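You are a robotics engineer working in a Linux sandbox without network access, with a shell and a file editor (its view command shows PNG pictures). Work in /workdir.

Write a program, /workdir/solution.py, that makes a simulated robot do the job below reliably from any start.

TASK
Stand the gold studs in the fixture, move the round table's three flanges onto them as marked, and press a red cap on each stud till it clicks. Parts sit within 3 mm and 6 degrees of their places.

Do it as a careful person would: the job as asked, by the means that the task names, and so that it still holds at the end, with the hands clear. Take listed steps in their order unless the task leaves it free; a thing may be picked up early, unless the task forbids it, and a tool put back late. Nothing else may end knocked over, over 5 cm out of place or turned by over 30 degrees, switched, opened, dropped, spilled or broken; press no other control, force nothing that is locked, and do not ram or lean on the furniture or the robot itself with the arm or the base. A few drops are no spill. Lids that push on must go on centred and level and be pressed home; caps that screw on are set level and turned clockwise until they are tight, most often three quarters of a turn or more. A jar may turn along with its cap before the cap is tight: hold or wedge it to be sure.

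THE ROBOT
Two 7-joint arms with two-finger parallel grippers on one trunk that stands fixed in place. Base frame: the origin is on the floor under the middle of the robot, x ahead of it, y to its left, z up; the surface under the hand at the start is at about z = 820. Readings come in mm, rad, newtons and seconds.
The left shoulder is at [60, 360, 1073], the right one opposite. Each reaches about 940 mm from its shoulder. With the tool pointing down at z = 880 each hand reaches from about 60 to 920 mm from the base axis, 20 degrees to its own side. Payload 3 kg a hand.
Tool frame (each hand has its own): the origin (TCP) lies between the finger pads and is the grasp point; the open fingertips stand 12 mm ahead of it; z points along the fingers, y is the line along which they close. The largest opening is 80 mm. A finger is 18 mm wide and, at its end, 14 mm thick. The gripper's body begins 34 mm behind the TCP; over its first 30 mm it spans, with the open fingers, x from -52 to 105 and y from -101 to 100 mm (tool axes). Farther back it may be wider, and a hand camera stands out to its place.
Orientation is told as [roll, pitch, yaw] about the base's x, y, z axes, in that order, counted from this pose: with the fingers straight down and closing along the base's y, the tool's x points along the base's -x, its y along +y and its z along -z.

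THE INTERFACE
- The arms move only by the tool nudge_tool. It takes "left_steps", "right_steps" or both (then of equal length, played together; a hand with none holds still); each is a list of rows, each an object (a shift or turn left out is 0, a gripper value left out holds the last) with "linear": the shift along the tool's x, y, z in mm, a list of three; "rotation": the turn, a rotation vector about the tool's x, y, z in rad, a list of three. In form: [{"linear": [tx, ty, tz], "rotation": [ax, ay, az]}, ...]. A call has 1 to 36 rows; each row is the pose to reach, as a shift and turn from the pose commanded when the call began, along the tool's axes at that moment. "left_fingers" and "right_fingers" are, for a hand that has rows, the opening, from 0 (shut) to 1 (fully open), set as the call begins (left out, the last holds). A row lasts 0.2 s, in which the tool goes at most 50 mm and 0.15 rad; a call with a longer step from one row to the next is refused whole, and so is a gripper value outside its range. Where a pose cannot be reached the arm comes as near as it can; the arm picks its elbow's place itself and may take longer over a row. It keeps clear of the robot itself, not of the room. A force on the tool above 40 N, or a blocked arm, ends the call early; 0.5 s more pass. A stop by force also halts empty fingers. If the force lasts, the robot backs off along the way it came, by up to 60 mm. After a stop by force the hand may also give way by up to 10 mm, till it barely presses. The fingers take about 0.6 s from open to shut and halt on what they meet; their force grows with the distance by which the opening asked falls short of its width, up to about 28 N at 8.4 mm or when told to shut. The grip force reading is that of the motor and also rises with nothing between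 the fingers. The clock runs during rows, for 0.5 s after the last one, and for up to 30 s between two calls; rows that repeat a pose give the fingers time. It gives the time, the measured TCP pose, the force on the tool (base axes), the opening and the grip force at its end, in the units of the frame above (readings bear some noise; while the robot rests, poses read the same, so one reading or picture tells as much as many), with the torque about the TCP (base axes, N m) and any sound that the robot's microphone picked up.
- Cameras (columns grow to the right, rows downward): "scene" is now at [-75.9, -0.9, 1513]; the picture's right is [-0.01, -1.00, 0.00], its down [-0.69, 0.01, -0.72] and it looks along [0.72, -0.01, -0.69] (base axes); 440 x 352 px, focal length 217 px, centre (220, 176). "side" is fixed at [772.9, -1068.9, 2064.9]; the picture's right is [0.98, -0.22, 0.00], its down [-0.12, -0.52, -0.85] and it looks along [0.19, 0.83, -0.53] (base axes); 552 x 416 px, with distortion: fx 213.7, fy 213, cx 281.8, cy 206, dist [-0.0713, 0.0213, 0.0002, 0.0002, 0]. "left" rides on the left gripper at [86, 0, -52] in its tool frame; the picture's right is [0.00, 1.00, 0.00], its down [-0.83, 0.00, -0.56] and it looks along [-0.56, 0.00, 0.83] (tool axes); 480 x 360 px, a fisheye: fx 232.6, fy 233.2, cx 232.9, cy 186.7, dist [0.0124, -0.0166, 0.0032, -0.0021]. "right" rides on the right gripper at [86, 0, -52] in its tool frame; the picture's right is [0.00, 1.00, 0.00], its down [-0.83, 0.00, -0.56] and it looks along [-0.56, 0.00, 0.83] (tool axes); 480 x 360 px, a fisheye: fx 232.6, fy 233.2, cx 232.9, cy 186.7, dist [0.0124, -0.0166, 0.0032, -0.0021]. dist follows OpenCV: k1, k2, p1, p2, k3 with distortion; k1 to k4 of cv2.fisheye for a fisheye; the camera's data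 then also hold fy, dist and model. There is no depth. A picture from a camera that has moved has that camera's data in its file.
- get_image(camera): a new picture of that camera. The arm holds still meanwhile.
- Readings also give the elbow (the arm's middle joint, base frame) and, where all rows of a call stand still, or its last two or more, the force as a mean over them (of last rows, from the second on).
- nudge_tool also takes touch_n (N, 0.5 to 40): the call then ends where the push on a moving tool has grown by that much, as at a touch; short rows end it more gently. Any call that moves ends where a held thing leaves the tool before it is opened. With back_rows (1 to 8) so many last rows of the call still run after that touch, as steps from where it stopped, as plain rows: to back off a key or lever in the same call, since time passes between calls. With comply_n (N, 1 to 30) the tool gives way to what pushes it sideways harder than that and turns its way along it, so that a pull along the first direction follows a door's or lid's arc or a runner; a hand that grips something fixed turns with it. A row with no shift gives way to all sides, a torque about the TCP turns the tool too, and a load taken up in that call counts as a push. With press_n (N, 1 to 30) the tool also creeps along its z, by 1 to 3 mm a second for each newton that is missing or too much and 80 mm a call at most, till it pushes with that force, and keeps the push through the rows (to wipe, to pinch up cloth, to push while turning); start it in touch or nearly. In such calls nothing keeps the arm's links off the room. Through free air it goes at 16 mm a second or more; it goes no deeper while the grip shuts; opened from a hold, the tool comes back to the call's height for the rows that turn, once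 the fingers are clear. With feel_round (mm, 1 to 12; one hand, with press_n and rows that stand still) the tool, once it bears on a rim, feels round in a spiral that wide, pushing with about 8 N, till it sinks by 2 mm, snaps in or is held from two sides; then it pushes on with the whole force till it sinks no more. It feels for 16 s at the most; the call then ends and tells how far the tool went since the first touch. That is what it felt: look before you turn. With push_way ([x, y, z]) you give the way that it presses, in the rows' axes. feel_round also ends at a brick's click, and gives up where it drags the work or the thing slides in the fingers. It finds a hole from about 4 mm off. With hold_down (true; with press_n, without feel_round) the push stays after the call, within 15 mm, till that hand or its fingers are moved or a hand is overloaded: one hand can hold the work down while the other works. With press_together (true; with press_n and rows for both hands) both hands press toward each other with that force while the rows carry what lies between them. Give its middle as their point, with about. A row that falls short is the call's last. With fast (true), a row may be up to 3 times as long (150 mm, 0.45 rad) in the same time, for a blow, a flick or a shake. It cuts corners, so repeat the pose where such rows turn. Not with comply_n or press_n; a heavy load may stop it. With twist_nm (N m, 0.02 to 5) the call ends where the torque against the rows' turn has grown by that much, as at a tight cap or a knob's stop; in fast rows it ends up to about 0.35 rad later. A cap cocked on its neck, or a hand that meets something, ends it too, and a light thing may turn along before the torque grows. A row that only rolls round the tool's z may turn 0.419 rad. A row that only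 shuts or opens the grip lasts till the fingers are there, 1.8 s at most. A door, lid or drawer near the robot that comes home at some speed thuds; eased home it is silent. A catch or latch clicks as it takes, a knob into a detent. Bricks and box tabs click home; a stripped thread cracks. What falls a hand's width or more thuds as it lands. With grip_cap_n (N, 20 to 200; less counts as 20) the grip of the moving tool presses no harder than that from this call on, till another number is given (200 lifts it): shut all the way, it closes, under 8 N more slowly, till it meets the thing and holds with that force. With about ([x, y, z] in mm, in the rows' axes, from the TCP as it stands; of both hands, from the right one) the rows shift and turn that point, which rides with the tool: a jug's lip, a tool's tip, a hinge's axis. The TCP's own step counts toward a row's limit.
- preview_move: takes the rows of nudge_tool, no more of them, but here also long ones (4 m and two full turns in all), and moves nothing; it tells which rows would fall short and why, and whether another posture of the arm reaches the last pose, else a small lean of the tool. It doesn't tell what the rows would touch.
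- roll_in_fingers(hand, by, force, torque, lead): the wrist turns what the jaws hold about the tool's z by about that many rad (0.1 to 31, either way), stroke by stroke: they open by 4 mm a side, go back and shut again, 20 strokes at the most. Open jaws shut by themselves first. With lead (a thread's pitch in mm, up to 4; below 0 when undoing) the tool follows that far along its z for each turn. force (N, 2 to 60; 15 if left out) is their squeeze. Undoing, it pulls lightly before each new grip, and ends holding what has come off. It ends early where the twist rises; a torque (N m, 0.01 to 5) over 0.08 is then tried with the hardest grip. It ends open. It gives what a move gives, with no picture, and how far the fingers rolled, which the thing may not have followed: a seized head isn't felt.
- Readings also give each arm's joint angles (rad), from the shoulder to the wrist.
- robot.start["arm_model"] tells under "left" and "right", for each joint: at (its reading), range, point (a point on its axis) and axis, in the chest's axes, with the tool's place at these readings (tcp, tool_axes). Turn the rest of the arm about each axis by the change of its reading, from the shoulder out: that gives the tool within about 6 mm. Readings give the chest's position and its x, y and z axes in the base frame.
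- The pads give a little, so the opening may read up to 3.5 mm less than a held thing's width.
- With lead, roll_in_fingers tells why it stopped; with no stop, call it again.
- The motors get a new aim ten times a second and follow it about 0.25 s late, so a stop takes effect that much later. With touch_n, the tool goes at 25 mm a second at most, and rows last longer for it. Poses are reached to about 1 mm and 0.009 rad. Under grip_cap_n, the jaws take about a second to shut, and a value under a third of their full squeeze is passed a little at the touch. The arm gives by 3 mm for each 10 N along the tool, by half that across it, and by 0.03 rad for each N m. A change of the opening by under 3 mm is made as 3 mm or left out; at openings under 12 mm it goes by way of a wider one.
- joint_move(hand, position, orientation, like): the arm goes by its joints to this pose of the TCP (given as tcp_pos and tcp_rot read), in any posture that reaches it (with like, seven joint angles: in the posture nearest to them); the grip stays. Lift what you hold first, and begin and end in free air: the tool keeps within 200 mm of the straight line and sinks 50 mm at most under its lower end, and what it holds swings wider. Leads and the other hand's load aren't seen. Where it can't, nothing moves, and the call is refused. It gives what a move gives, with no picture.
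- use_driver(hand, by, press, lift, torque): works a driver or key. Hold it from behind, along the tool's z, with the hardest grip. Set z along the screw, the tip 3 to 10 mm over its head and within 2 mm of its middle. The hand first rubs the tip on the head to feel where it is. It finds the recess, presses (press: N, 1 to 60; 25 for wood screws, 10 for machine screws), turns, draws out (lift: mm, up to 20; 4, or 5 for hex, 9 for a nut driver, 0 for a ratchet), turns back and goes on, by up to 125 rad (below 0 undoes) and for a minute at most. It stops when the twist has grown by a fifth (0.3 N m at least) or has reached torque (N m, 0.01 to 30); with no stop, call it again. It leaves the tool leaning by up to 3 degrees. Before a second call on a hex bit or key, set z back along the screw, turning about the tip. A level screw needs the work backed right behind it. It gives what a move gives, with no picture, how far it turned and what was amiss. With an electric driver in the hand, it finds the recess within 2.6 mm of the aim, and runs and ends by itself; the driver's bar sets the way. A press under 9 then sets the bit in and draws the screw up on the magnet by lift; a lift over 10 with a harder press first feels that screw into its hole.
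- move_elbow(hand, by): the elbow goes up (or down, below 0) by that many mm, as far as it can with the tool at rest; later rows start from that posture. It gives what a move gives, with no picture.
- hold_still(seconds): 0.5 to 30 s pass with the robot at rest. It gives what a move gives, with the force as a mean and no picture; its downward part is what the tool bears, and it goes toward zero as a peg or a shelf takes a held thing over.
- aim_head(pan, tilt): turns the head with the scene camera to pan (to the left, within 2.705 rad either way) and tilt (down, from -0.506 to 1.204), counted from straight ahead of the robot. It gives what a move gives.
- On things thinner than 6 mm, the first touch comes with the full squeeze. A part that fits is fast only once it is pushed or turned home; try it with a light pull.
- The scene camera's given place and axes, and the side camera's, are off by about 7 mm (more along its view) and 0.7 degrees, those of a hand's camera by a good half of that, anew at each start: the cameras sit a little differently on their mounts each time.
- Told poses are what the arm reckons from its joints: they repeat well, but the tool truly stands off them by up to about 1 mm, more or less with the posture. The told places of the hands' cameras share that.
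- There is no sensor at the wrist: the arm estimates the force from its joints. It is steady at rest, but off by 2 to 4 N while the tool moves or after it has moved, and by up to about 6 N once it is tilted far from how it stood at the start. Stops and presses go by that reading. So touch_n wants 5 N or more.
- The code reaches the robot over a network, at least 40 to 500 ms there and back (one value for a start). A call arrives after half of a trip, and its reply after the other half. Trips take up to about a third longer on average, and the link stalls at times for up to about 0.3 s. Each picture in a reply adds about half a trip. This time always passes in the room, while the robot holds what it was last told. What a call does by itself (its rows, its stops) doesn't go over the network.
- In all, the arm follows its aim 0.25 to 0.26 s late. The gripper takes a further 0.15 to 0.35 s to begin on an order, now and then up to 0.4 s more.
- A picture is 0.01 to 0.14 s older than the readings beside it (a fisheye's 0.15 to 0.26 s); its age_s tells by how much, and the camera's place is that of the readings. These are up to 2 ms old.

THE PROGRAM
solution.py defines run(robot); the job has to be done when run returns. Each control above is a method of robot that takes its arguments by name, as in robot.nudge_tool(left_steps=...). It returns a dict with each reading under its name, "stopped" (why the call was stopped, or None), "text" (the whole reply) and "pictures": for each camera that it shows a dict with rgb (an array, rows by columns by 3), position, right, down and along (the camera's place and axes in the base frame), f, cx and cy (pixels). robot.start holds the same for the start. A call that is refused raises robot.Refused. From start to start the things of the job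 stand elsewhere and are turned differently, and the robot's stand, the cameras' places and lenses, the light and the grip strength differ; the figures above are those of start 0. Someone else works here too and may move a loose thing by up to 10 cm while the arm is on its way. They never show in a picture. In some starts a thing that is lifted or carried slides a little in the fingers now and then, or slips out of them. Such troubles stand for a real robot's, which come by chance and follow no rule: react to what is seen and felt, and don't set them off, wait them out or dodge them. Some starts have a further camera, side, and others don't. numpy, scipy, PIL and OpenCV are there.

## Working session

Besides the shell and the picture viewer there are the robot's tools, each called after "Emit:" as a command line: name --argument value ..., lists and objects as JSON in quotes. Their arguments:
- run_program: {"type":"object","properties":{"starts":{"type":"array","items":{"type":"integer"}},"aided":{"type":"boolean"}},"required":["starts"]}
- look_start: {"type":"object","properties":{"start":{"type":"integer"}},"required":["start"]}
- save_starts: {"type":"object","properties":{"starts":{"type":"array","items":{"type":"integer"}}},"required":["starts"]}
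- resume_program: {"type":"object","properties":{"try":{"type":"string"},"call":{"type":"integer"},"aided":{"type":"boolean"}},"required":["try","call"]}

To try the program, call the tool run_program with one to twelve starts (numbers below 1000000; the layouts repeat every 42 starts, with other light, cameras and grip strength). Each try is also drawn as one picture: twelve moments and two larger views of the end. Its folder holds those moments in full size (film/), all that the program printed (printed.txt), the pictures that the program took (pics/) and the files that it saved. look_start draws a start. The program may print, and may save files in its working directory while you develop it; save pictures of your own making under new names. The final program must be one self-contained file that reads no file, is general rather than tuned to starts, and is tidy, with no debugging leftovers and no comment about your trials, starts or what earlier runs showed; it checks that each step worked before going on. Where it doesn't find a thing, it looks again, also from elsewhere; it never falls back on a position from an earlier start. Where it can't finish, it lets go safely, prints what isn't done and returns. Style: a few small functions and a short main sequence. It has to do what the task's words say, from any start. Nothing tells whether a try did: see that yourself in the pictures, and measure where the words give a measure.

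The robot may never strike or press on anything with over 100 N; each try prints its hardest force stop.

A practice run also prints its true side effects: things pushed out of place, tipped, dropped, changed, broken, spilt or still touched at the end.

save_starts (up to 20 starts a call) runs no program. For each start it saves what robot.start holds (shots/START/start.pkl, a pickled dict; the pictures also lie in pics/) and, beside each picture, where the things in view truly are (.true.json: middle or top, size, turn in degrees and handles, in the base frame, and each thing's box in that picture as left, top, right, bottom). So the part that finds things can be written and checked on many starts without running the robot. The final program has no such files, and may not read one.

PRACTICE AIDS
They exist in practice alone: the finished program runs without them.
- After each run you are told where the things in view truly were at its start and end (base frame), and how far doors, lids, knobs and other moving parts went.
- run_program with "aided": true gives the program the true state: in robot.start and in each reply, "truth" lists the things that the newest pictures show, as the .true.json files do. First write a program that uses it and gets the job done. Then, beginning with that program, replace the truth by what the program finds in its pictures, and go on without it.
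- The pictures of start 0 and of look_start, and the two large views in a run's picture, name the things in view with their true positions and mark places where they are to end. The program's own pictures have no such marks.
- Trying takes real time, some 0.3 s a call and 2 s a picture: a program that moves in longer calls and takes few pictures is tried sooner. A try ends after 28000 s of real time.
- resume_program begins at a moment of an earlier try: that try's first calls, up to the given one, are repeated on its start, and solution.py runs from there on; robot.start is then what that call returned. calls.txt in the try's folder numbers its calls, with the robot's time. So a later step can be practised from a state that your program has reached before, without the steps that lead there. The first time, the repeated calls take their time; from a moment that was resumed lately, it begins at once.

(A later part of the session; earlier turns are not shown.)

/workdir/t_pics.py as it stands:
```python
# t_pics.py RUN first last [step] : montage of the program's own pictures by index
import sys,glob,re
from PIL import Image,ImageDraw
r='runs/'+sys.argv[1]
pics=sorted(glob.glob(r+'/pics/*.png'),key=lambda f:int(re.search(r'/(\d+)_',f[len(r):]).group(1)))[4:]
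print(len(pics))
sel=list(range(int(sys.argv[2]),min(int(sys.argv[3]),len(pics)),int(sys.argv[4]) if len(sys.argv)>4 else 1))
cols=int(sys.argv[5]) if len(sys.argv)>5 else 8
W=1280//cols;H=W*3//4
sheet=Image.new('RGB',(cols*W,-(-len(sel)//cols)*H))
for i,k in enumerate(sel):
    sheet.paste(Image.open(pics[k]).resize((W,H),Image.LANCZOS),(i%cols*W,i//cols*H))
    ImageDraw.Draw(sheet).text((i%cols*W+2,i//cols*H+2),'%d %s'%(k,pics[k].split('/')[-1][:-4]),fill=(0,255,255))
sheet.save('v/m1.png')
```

```bash
cd /workdir && cat src/k_job.py src/f_cell.py
```

```text
# ---------------------------------------------------------------- assembling

def offset(cell, part):
    """How far a part is from the nearest place for it."""
    return min(part.centre - places(cell, part.kind), key=norm)


def over_place(cell, part):
    aligned = abs(wrap(2 * (part.pose[3] - cell.station.yaw - 90))) < 8 and norm(part.pose[4:]) < 12 if part.flat else part.standing
    return aligned and norm(offset(cell, part)[:2]) < {"stud": 2.2, "cap": 9}.get(part.kind, 3.5)


def in_place(cell, part):
    return over_place(cell, part) and -4 < offset(cell, part)[2] < 2.2 and (part.pressed or part.kind == "stud")


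def free_place(cell, kind):
    taken = [part.centre - offset(cell, part) for part in cell.all(kind) if over_place(cell, part)]
    return next(place for place in places(cell, kind) if all(norm(place - other) > 1 for other in taken))


def hover(cell, arm, poses, lift, opening):
    """Goes to just above the best of the poses, and gives that pose."""
    spaces = room(hand_skin(opening), poses, cell.obstacles(*cell.all(*FLANGES, "cap"))[1:], 12)
    option = cell.begin((arm, [shifted(pose, lift * UP), pose]) for _, pose, _ in cell.ranked([arm], poses, -8 * spaces))
    if not option:
        raise Trouble("the fixture is out of reach")
    cell.focus = option[1][-1][:3]
    return option[1][-1]


def holding(arm, centre, yaws):
    """Poses of the upright hand that bring the middle of what it holds to the centre."""
    poses = pose_at(centre, yaws)
    return shifted(poses, centre - arm.carried(poses)[..., :3])


def take_up(cell, part):
    """Picks the part up from above with the left hand; if that cannot get at it, the part is moved elsewhere."""
    if not pick(cell, part, plain_grips, [cell.left]):
        gather(cell, [part])
        raise Trouble(f"a {part.kind} was out of the left hand's reach")
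    return cell.left


def seat_stud(cell, stud):
    arm, place = take_up(cell, stud), free_place(cell, "stud")
    goal = hover(cell, arm, holding(arm, place, np.arange(0, 360, 30)), 14, 25)
    with arm.visit(shifted(goal, -3 * UP), step=2, force=6):
        if arm.pose[2] > goal[2] + 1.6:
            arm.press(8, feel_round=3)
        if norm((arm.pose - goal)[:3] / [1, 1, 1.3]) > 5:
            raise Trouble("a stud has not found its pocket")
        release(cell, arm)
    stud.pose[:3] = place
    confirm(cell, stud, look(cell, arm))


def examine(cell, arm):
    """Looks at how a flange sits in the hand."""
    flange, view = arm.held, arm.look().furnish(cell.station.prisms()[:1])
    *centre, yaw, pitch, _ = arm.carried(arm.pose)
    flange.choose([view], np.vstack([pose_at(centre + grid(6, 2), yaw + turn, pitch) for turn in range(-12, 13, 2)]))
    flange.fit([view])
    if not flange.shows_in([view]):
        raise Trouble(f"the {flange.kind} flange was not made out in the hand")
    arm.take(flange)


def lay_flange(cell, flange):
    arm, (place,) = take_up(cell, flange), places(cell, flange.kind)
    examine(cell, arm)
    yaw = cell.station.yaw - 90 - wrap(2 * arm.grip[3]) / 2
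    goal = hover(cell, arm, holding(arm, place + 8 * UP, [yaw]), 30, 32)
    with arm.visit(goal, step=2.5, force=6):
        if arm.pose[2] > goal[2] + 12:
            raise Trouble(f"the {flange.kind} flange does not go over its studs")
        release(cell, arm)
    flange.pose[:3] = place


def cap_stud(cell, cap):
    arm, place = take_up(cell, cap), free_place(cell, "cap")
    goal = hover(cell, arm, holding(arm, place, np.arange(0, 360, 30)), 30, 30)
    with arm.visit(goal, step=2.5, force=6):
        if arm.pose[2] > goal[2] + 15:
            arm.press(8, feel_round=5)
        if arm.pose[2] > goal[2] + 15:
            arm.grip[4] += 180
            raise Trouble("a cap does not go over its stud; it may be upside down")
        clicked = any(arm.press(force).get("heard") for force in (20, 26))
        arm.nudge(shifted(arm.pose, 6 * UP)[None])      # takes the push off
        release(cell, arm)
    cap.pose[:3], cap.pressed = place, clicked


def press_home(cell, part):
    """Pushes a flange or a cap down with the fingertips, which also measures how high it sits."""
    arm, place = cell.left, part.centre - offset(cell, part)
    opening, force, top = (34, 10, 3) if part.flat else (0, 30, 12)
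    goal = hover(cell, arm, pose_at(place + (top + 12.5) * UP, cell.station.yaw + np.r_[0, 180]), 38, opening)
    arm.fingers(opening)
    with arm.visit(shifted(goal, -3 * UP), step=1.5, force=6):
        arm.press(force)
        part.pose[:3], part.pressed = place + (arm.pose[2] - goal[2]) * UP, True
    if not in_place(cell, part):
        raise Trouble(f"a {part.kind} does not go home")


def inspect(cell):
    """Looks at the whole fixture, each seat from two sides."""
    views = [look_at(cell, [cell.left], cell.station.point(FIXTURE_X, y, 850), yaw, 45, 170) for y in SEATS_Y for yaw in (35, -35)]
    review(cell, [view for view in views if view])


def gather(cell, parts):
    """Brings one of the parts nearer to hand in the surest way there is: with the fingers, else with the rake."""
    parts = sorted(parts, key=lambda part: (cell.station.local(part.centre)[0] > -310, -norm(cell.station.local(part.centre)[:2])))
    small, low = [part for part in parts if not part.flat], [part for part in parts if part.centre[2] < TABLE_TOP]
    beside = [other for other in cell.parts if other not in parts and (other is cell.rake or not over_place(cell, other))
              and other.centre[2] < TABLE_TOP and gap(np.vstack([part.points() for part in parts]), other.prisms()).min() < 25]
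    ways = [(tidy, parts, 2.4), (tidy, parts, 1.4), (tidy, beside, 1.4), (shove, small, 20), (rake_out, small, 22),
            (tidy, parts, 0.3), (rake_out, small, 999), (shove, low, 999), (rake_out, small, 999, small), (roll, small),
            (tidy, parts, -2.2)]
    if not any(way(cell, part, *options) for way, some, *options in ways for part in some):
        if rake_is_out(cell):
            fetch_rake(cell)        # it may lie too hemmed in to be taken as a stroke needs it
        stuck = cell.chance.choice(parts)
        cell.focus, stuck.glimpsed = stuck.centre, True
        raise Trouble(f"a {parts[0].kind} is out of reach")


def advance(cell):
    """Takes the next step of the job, going by what is known; tells whether there was one."""
    if cell.rake and cell.rake not in cell.parts:
        find_rake(cell)
    take_stock(cell)
    todo = [part for part in cell.all(*NEEDED) if not in_place(cell, part)]
    high = [part for part in todo if part.kind != "stud" and over_place(cell, part)]
    studs, flanges, caps = ([part for part in todo if part.kind in kinds] for kinds in (["stud"], FLANGES, ["cap"]))
    lowered = [part for part in flanges if part.centre[2] < TABLE_TOP]
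    remote = [part for part in studs + caps + lowered if part not in high and not at_hand(cell, part)]
    stage = (bool(studs), bool(flanges), bool(caps))
    if high:
        press_home(cell, high[0])
    elif remote:
        gather(cell, remote)
    elif rake_is_out(cell):
        return_rake(cell)
    elif stage != cell.inspected and not studs:
        inspect(cell)
        cell.inspected = stage
    elif studs:
        seat_stud(cell, studs[0])
    elif lowered:
        lay_flange(cell, lowered[0])
    elif flanges:
        gather(cell, flanges)
    elif caps:
        cap_stud(cell, caps[0])
    else:
        return False
    return True


def recover(cell):
    """After a setback: puts down what the hands still hold, and looks at where it happened."""
    cell.inspected = None
    for arm in cell.arms:
        arm.note(cell.robot.hold_still(seconds=0.5), arm.pose)
        if arm.held and arm.width < 4:
            arm.held, cell.focus = None, arm.held.centre
        if arm.held:
            set_aside(cell, arm)
    if cell.focus is not None:
        on_table = norm(cell.station.local(cell.focus)[:2]) < TABLE_RADIUS and cell.focus[2] > 880
        look_round(cell, np.r_[cell.focus[:2], 895 if on_table else 840])


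def work(cell):
    """Goes on step by step till the job is done, or till too many setbacks come in a row."""
    for _ in range(300):
        try:
            if cell.setbacks:
                recover(cell)
            if not cell.seats:
                survey(cell)
            if not advance(cell):
                return
            cell.setbacks = 0
        except (Trouble, cell.robot.Refused) as trouble:
            print("Setback:", trouble)
            cell.setbacks += 1
            if cell.setbacks > 12:
                return


def attempt(step, cell, *arguments):
    with suppress(Trouble, cell.robot.Refused):
        step(cell, *arguments)


def lower(cell, arm):
    with arm.visit(pose_at([*arm.pose[:2], BENCH], *arm.pose[3:])):
        release(cell, arm)


def empty_hands(cell):
    """What the hands still hold goes to the free bench, or else onto whatever is below them."""
    for step, arm in product((set_aside, lower), cell.arms):
        if arm.held:
            attempt(step, cell, arm)


def withdraw(cell):
    """Leaves things safe and tidy, whether the job is done or not."""
    empty_hands(cell)
    for _ in range(3):
        if rake_is_out(cell) and cell.rake in cell.parts:
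            attempt(return_rake, cell)
            empty_hands(cell)
    for arm in cell.arms:
        attempt(Cell.park, cell, arm)


def report(cell):
    missing = {kind: count - sum(in_place(cell, part) for part in cell.all(kind)) for kind, count in NEEDED.items()}
    undone = [f"{count} {kind}{' flange' * (kind in FLANGES)} not in place" for kind, count in missing.items() if count]
    undone += ["the spare flange is not back in its place"] * int(rake_is_out(cell))
    print("Not done: " + ", ".join(undone) if undone else "Done.")


def run(robot):
    cell = Cell(robot)
    work(cell)
    withdraw(cell)
    report(cell)


# ---------------------------------------------------------------- moving about

TABLE_EXIT = ((-60, 60), (-165, 165), (-315, 150), (LANE_X, 130))


class Cell:
    """The robot, and what it knows of its surroundings."""

    def __init__(self, robot):
        self.robot = robot
        self.arms = self.left, self.right = Arm(robot, "left"), Arm(robot, "right")
        self.station, self.seats, self.parts = None, {}, []
        self.rake, self.rake_home, self.tried = None, None, []
        self.focus, self.inspected, self.setbacks, self.chance = None, None, 0, np.random.default_rng(0)

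    def all(self, *kinds):
        return [part for part in self.parts if part.kind in kinds]

    def obstacles(self, *ignored):
        return np.vstack([self.station.prisms()] + [part.prisms() for part in self.parts if part not in ignored])

    def repeats(self, poses):
        """How often a grip or a push has already been made from about each of the poses."""
        return sum(norm(poses[:, :3] - pose[:3], axis=1) + abs(wrap(poses[:, 3] - pose[3])) < 25 for pose in self.tried)

    def leg(self, arm, start, end):
        """The two ends of the lowest way, between two poses or above them, that keeps the hand and its load clear."""
        skin, prisms = np.vstack([hand_skin(arm.width), arm.load()]), self.obstacles()
        ways = [[start, end]] + [[pose_at([*start[:2], z], *start[3:]), pose_at([*end[:2], z], *end[3:])]
                                 for z in max(start[2], end[2]) + np.arange(0, 400, 12)]
        for way in ways:
            if room(skin, between(*way, 14, 7), prisms, 13).min() > 12:
                return way
        raise Trouble("there is no free way")

    def detour(self, start, end):
        """Places by which a load keeps away from the narrow gaps, in which it could not be picked up if it fell."""
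        if norm(self.station.local(start)[:2]) < TABLE_RADIUS and start[2] > TABLE_TOP + 30:
            return self.station.point(*np.transpose(TABLE_EXIT), [start[2], start[2], start[2], end[2]])
        lane = self.station.point(LANE_X, np.arange(-940, 240, 40), min(start[2], end[2]))
        places, prisms = np.vstack([start, end, lane]), self.obstacles()[1:]
        prisms[:, 6] = BENCH
        nearness = 70 - gap(np.linspace(places, places[:, None], 15) * [1, 1, 0] + (BENCH + 40) * UP, prisms, 70).clip(0)
        risks = norm(places - places[:, None], axis=-1) * (400 + np.mean(nearness ** 2, 0))
        totals = risks[0][:, None] + risks + risks[1] + 0.01 * np.tri(len(places))
        return places[list(np.unravel_index(totals.argmin(), totals.shape))]

    def routes(self, arm, goal):
        """Routes to the goal: detours for a load, the direct one, and one that turns the hand where the arm is at ease."""
        easy = arm.shoulder + 520 * heading(bearing(goal[:3] - arm.shoulder)) - 70 * UP
        detour = self.detour(arm.pose[:3], goal[:3]) if arm.held else []
        for places, turn in [(detour, k) for k in (len(detour) - 1, 0, 1)[:len(detour)]] + [([], 0), ([easy, easy], 1)]:
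            stops = [pose_at(place, *(arm.pose if k < turn else goal)[3:]) for k, place in enumerate(places)]
            stops = distinct([arm.pose, *stops, goal])
            corners = [pose for start, end in zip(stops, stops[1:]) for pose in self.leg(arm, start, end)]
            yield distinct([arm.pose, *corners, goal])[1:] or [goal]

    def park(self, arm):
        """Puts the empty hand up out of the way, with the arm in its easy posture."""
        if not arm.parked:
            raised = shifted(arm.pose, max(1010 - arm.pose[2], 0) * UP)
            uncrossed = shifted(raised, [0, arm.sign * max(-150 - arm.sign * raised[1], 0), 0])
            arm.nudge(trace([arm.pose, raised, uncrossed], 40, 7))
            like = [-0.35, -0.6, 0, 2.55, 0, 1.15, -0.35]
            arm.note(self.robot.joint_move(hand=arm.side, position=arm.rest[:3].tolist(), orientation=[0, 0, 0], like=like),
                     arm.rest)

    def try_travel(self, arm, path):
        """Goes to the start of the path if the arm can get there and follow it."""
        self.park(self.right if arm is self.left else self.left)
        for route in self.routes(arm, path[0]):
            if arm.can_follow([*route, *path[1:]]):
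                arm.move(*route)
                return True
        return False

    def ranked(self, arms, poses, costs):
        """Arm, pose and the pose's number, from the easiest on; after setbacks the order is stirred."""
        options = []
        for arm in arms:
            wound, strain = arm.wound(poses), arm.strain(poses)
            totals = costs + strain + 0.04 * abs(wound[:, 3] - arm.pose[3]) + 15 * arm.parked
            totals += self.chance.normal(0, 3 * self.setbacks, len(poses))
            options += [(totals[k], arm, wound[k], k) for k in np.flatnonzero(strain < 100)]
        return [option[1:] for option in sorted(options, key=lambda option: option[0])]

    def begin(self, options):
        """Travels to the first of the options (arm, path, ...) that the arm can follow, and gives it; else None."""
        refused = []
        for option in options:
            arm, path = option[:2]
            if not any(other is arm and norm((path[-1] - pose) / [5, 5, 5, 1, 0.7, 1]) < 18 for other, pose in refused):
                if self.try_travel(arm, path):
                    return option
                refused.append((arm, path[-1]))
            if len(refused) > 10:
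                break
        return None
```

View /workdir/v/end0.png

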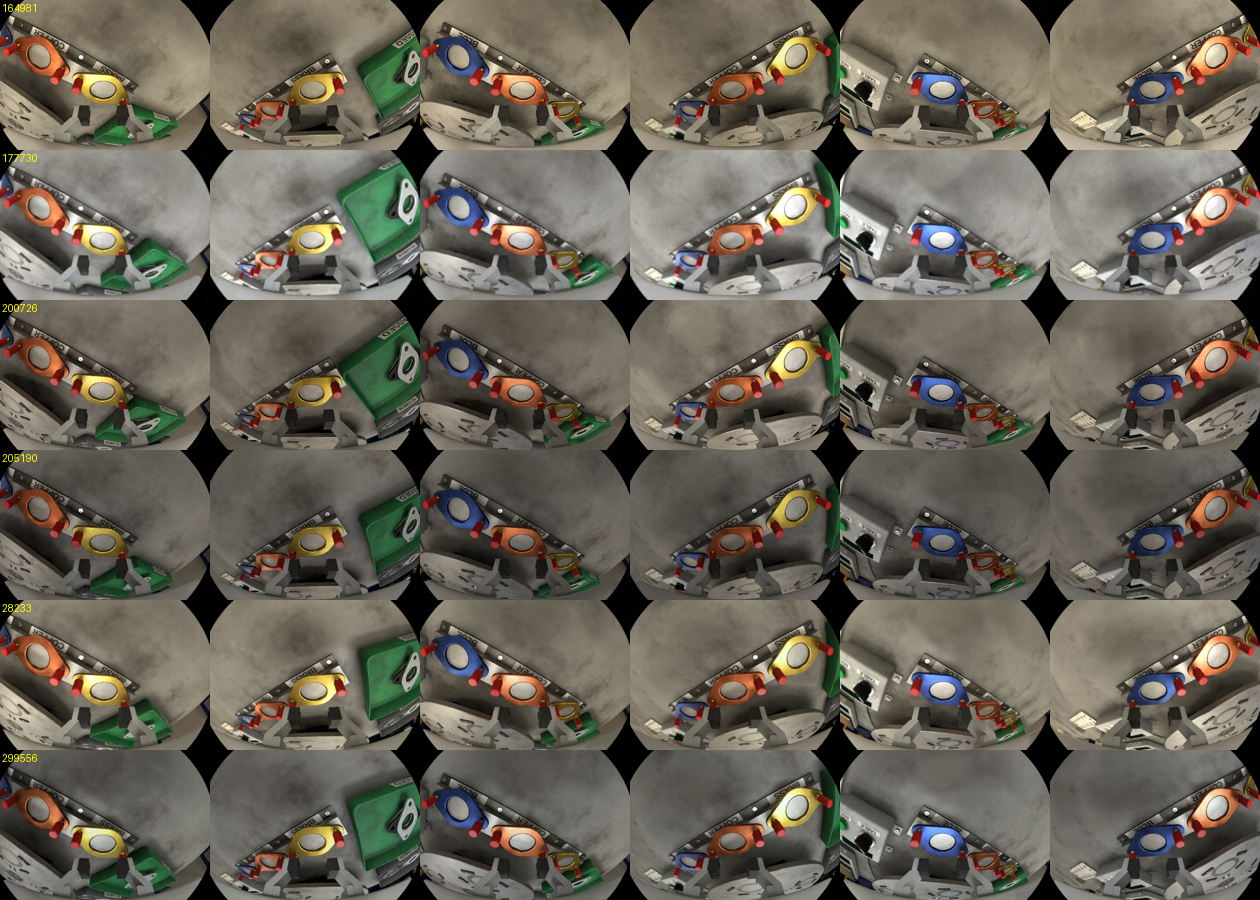

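View /workdir/v/end1.png

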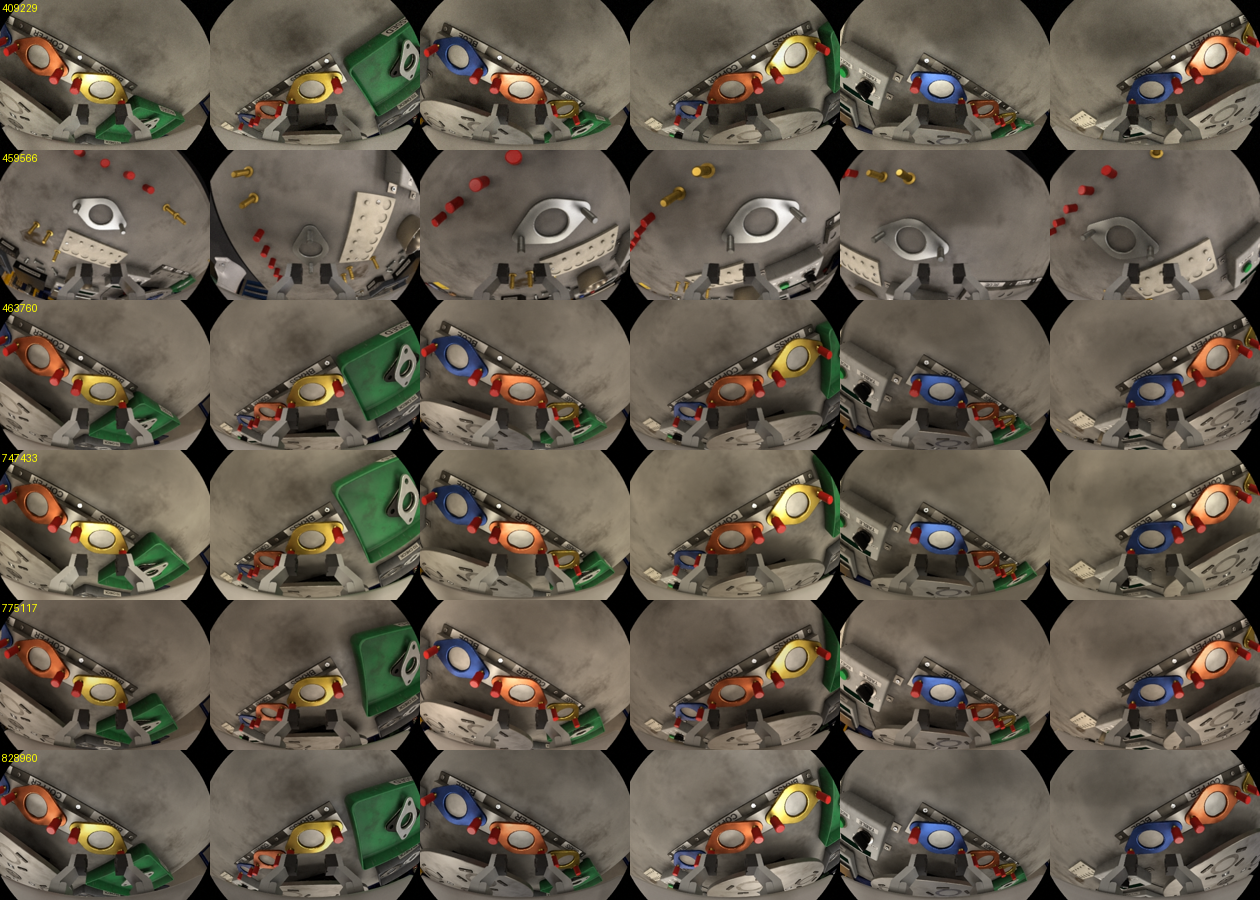

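View /workdir/v/endz.png

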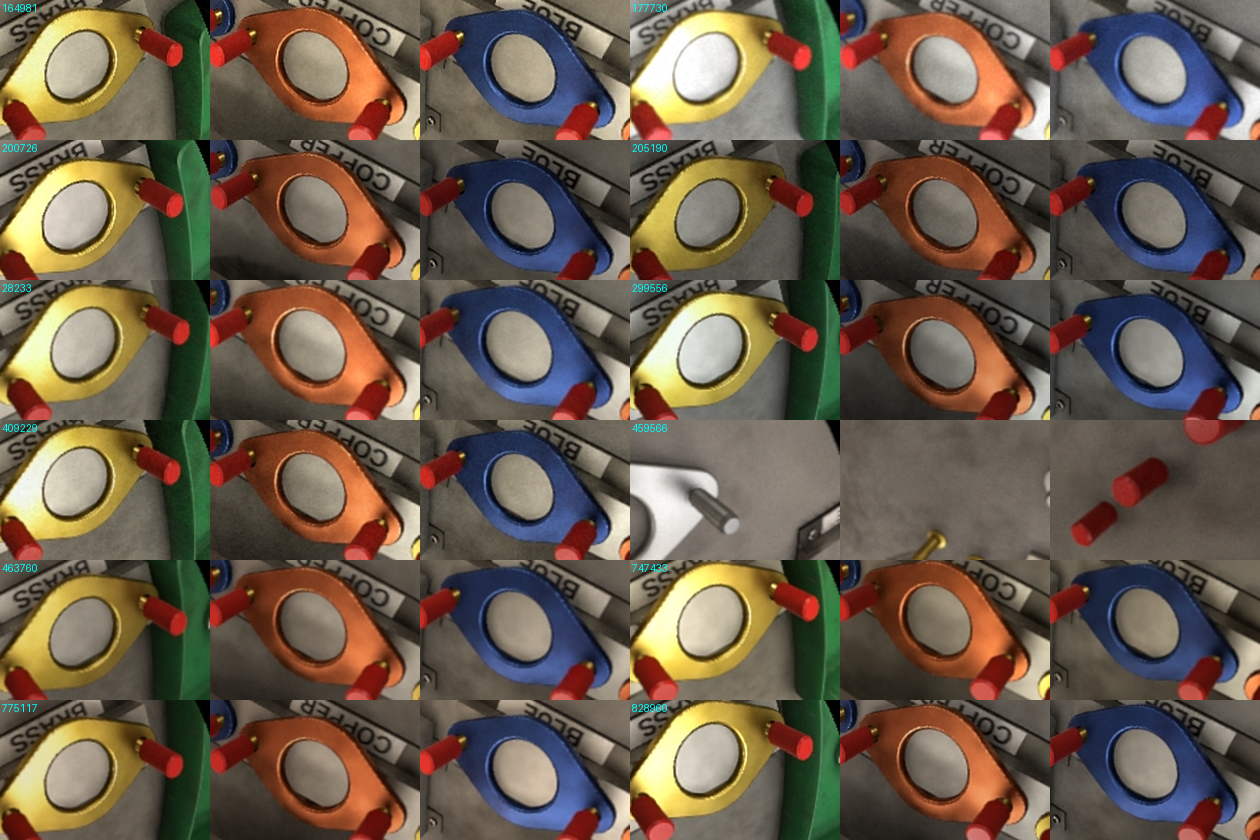

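```bash
cd /workdir && python t_pics.py 042_start459566 16 80 1 8
```

```text
111
```

```bash
cd /workdir && python t_pics.py 042_start459566 0 56 1 8; grep -n "get_image" runs/042_start459566/calls.txt | awk '{printf "%s@%s ", $1,$2}' | cut -c1-2500
```

```text
111
5:5@5.3 9:9@10.2 13:13@14.7 17:17@18.1 21:21@21.7 25:25@27.9 29:29@32.3 33:33@36.9 37:37@39.7 41:41@42.5 47:47@57.6 51:51@61.6 55:55@67.2 59:59@70.3 64:64@78.0 68:68@81.3 72:72@114.1 76:76@117.9 80:80@121.9 86:86@130.3 96:96@146.5 102:102@156.2 107:107@162.8 117:117@178.8 126:126@193.8 131:131@199.5 141:141@216.2 149:149@230.2 159:159@247.5 166:166@259.4 174:174@275.3 179:179@281.8 189:189@298.9 195:195@306.8 205:205@322.9 213:213@336.8 223:223@354.0 229:229@362.7 239:239@378.4 247:247@395.3 252:252@401.0 263:263@420.2 269:269@428.0 279:279@444.2 287:287@459.9 297:297@478.2 305:305@489.4 315:315@507.4 323:323@520.8 331:331@534.3 336:336@540.4 346:346@558.4 352:352@571.2 360:360@582.1 364:364@588.5 369:369@595.8 377:377@606.6 381:381@610.6 385:385@613.4 389:389@617.4 393:393@621.8 397:397@625.1 403:403@653.9 407:407@658.5 413:413@667.2 424:424@688.7 432:432@699.6 452:452@734.0 456:456@737.8 460:460@741.8 466:466@753.1 474:474@766.9 478:478@770.8 484:484@777.4 494:494@794.8 500:500@808.2 510:510@823.4 518:518@837.3 528:528@852.9 536:536@866.4 546:546@882.5 554:554@899.2 559:559@905.7 569:569@922.1 577:577@938.9 582:582@945.5 588:588@951.2 598:598@968.0 606:606@983.3 616:616@999.5 624:624@1013.6 634:634@1028.9 642:642@1042.6 652:652@1060.3 660:660@1076.2 670:670@1093.9 678:678@1109.2 684:684@1114.5 690:690@1119.3 694:694@1123.2 699:699@1131.9 703:703@1137.2 709:709@1152.2 719:719@1167.5 727:727@1181.7 737:737@1197.5 747:747@1216.4 757:757@1233.5 763:763@1238.6 768:768@1246.2 780:780@1272.4 
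```

View /workdir/v/m1.png

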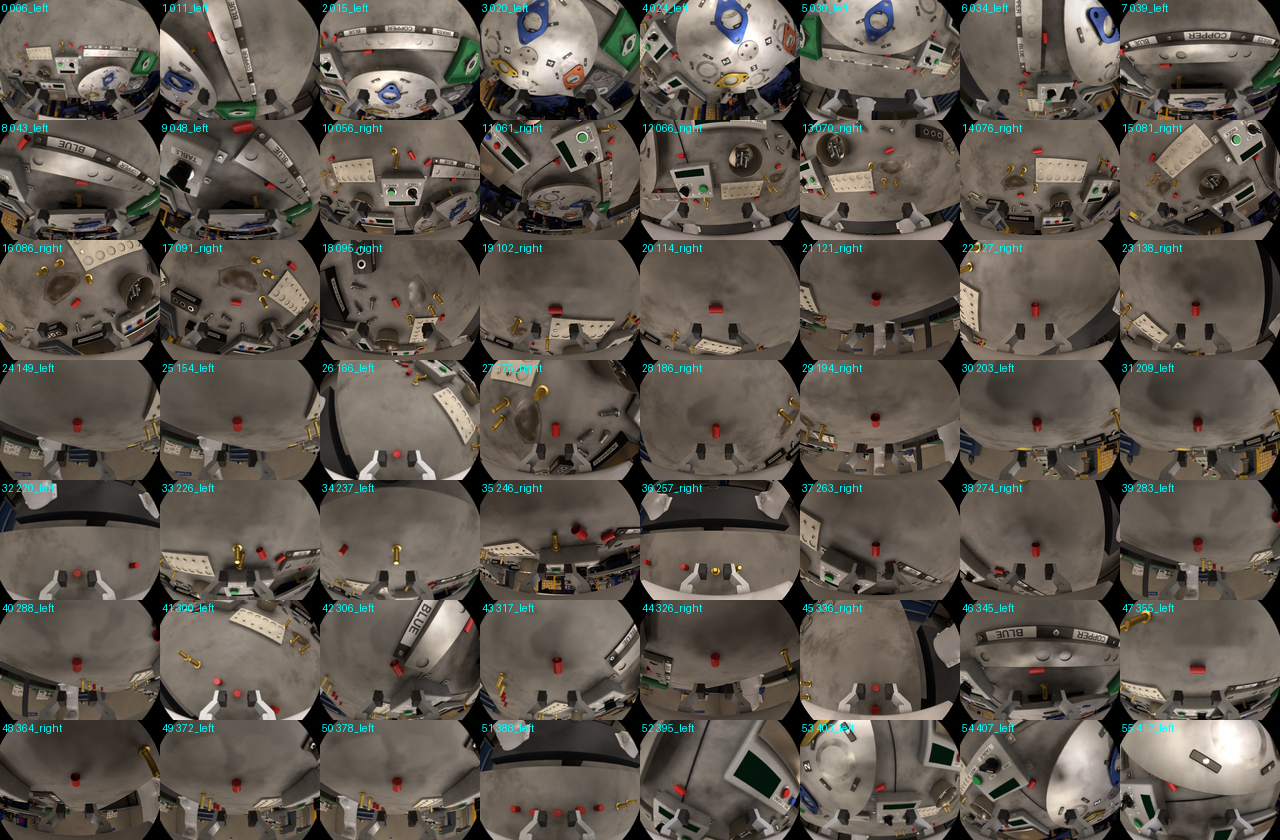

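```bash
cd /workdir && python t_pics.py 042_start459566 52 68 1 4; sed -n 345,425p runs/042_start459566/calls.txt | awk '{printf "%s@%s:%s ", $1,$2,substr($4,1,4)}'
```

```text
111
345@558.3:hold 346@558.4:get_ 347@562.6:prev 348@567.5:nudg 349@569.1:nudg 350@570.0:nudg 351@571.1:hold 352@571.2:get_ 353@573.9:nudg 354@576.3:nudg 355@577.7:nudg 356@579.1:nudg 357@579.3:prev 358@580.9:nudg 359@582.0:hold 360@582.1:get_ 361@582.5:prev 362@587.3:nudg 363@588.4:hold 364@588.5:get_ 365@591.1:prev 366@593.5:nudg 367@594.6:nudg 368@595.6:hold 369@595.8:get_ 370@598.4:nudg 371@599.8:nudg 372@600.8:nudg 373@602.2:nudg 374@602.4:prev 375@605.4:nudg 376@606.5:hold 377@606.6:get_ 378@607.0:prev 379@609.4:nudg 380@610.5:hold 381@610.6:get_ 382@611.4:prev 383@612.2:nudg 384@613.3:hold 385@613.4:get_ 386@613.8:prev 387@616.2:nudg 388@617.3:hold 389@617.4:get_ 390@618.1:prev 391@620.5:nudg 392@621.7:hold 393@621.8:get_ 394@622.1:prev 395@623.9:nudg 396@625.0:hold 397@625.1:get_ 398@646.4:nudg 399@649.8:join 400@649.9:prev 401@652.7:nudg 402@653.8:hold 403@653.9:get_ 404@654.2:prev 405@657.2:nudg 406@658.3:hold 407@658.5:get_ 408@661.9:prev 409@662.9:nudg 410@665.0:nudg 411@666.0:nudg 412@667.0:hold 413@667.2:get_ 414@670.6:nudg 415@671.9:nudg 416@673.3:nudg 417@673.6:prev 418@677.6:nudg 419@681.7:nudg 420@684.7:nudg 421@686.0:nudg 422@687.5:nudg 423@688.6:hold 424@688.7:get_ 425@690.5:nudg 
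```

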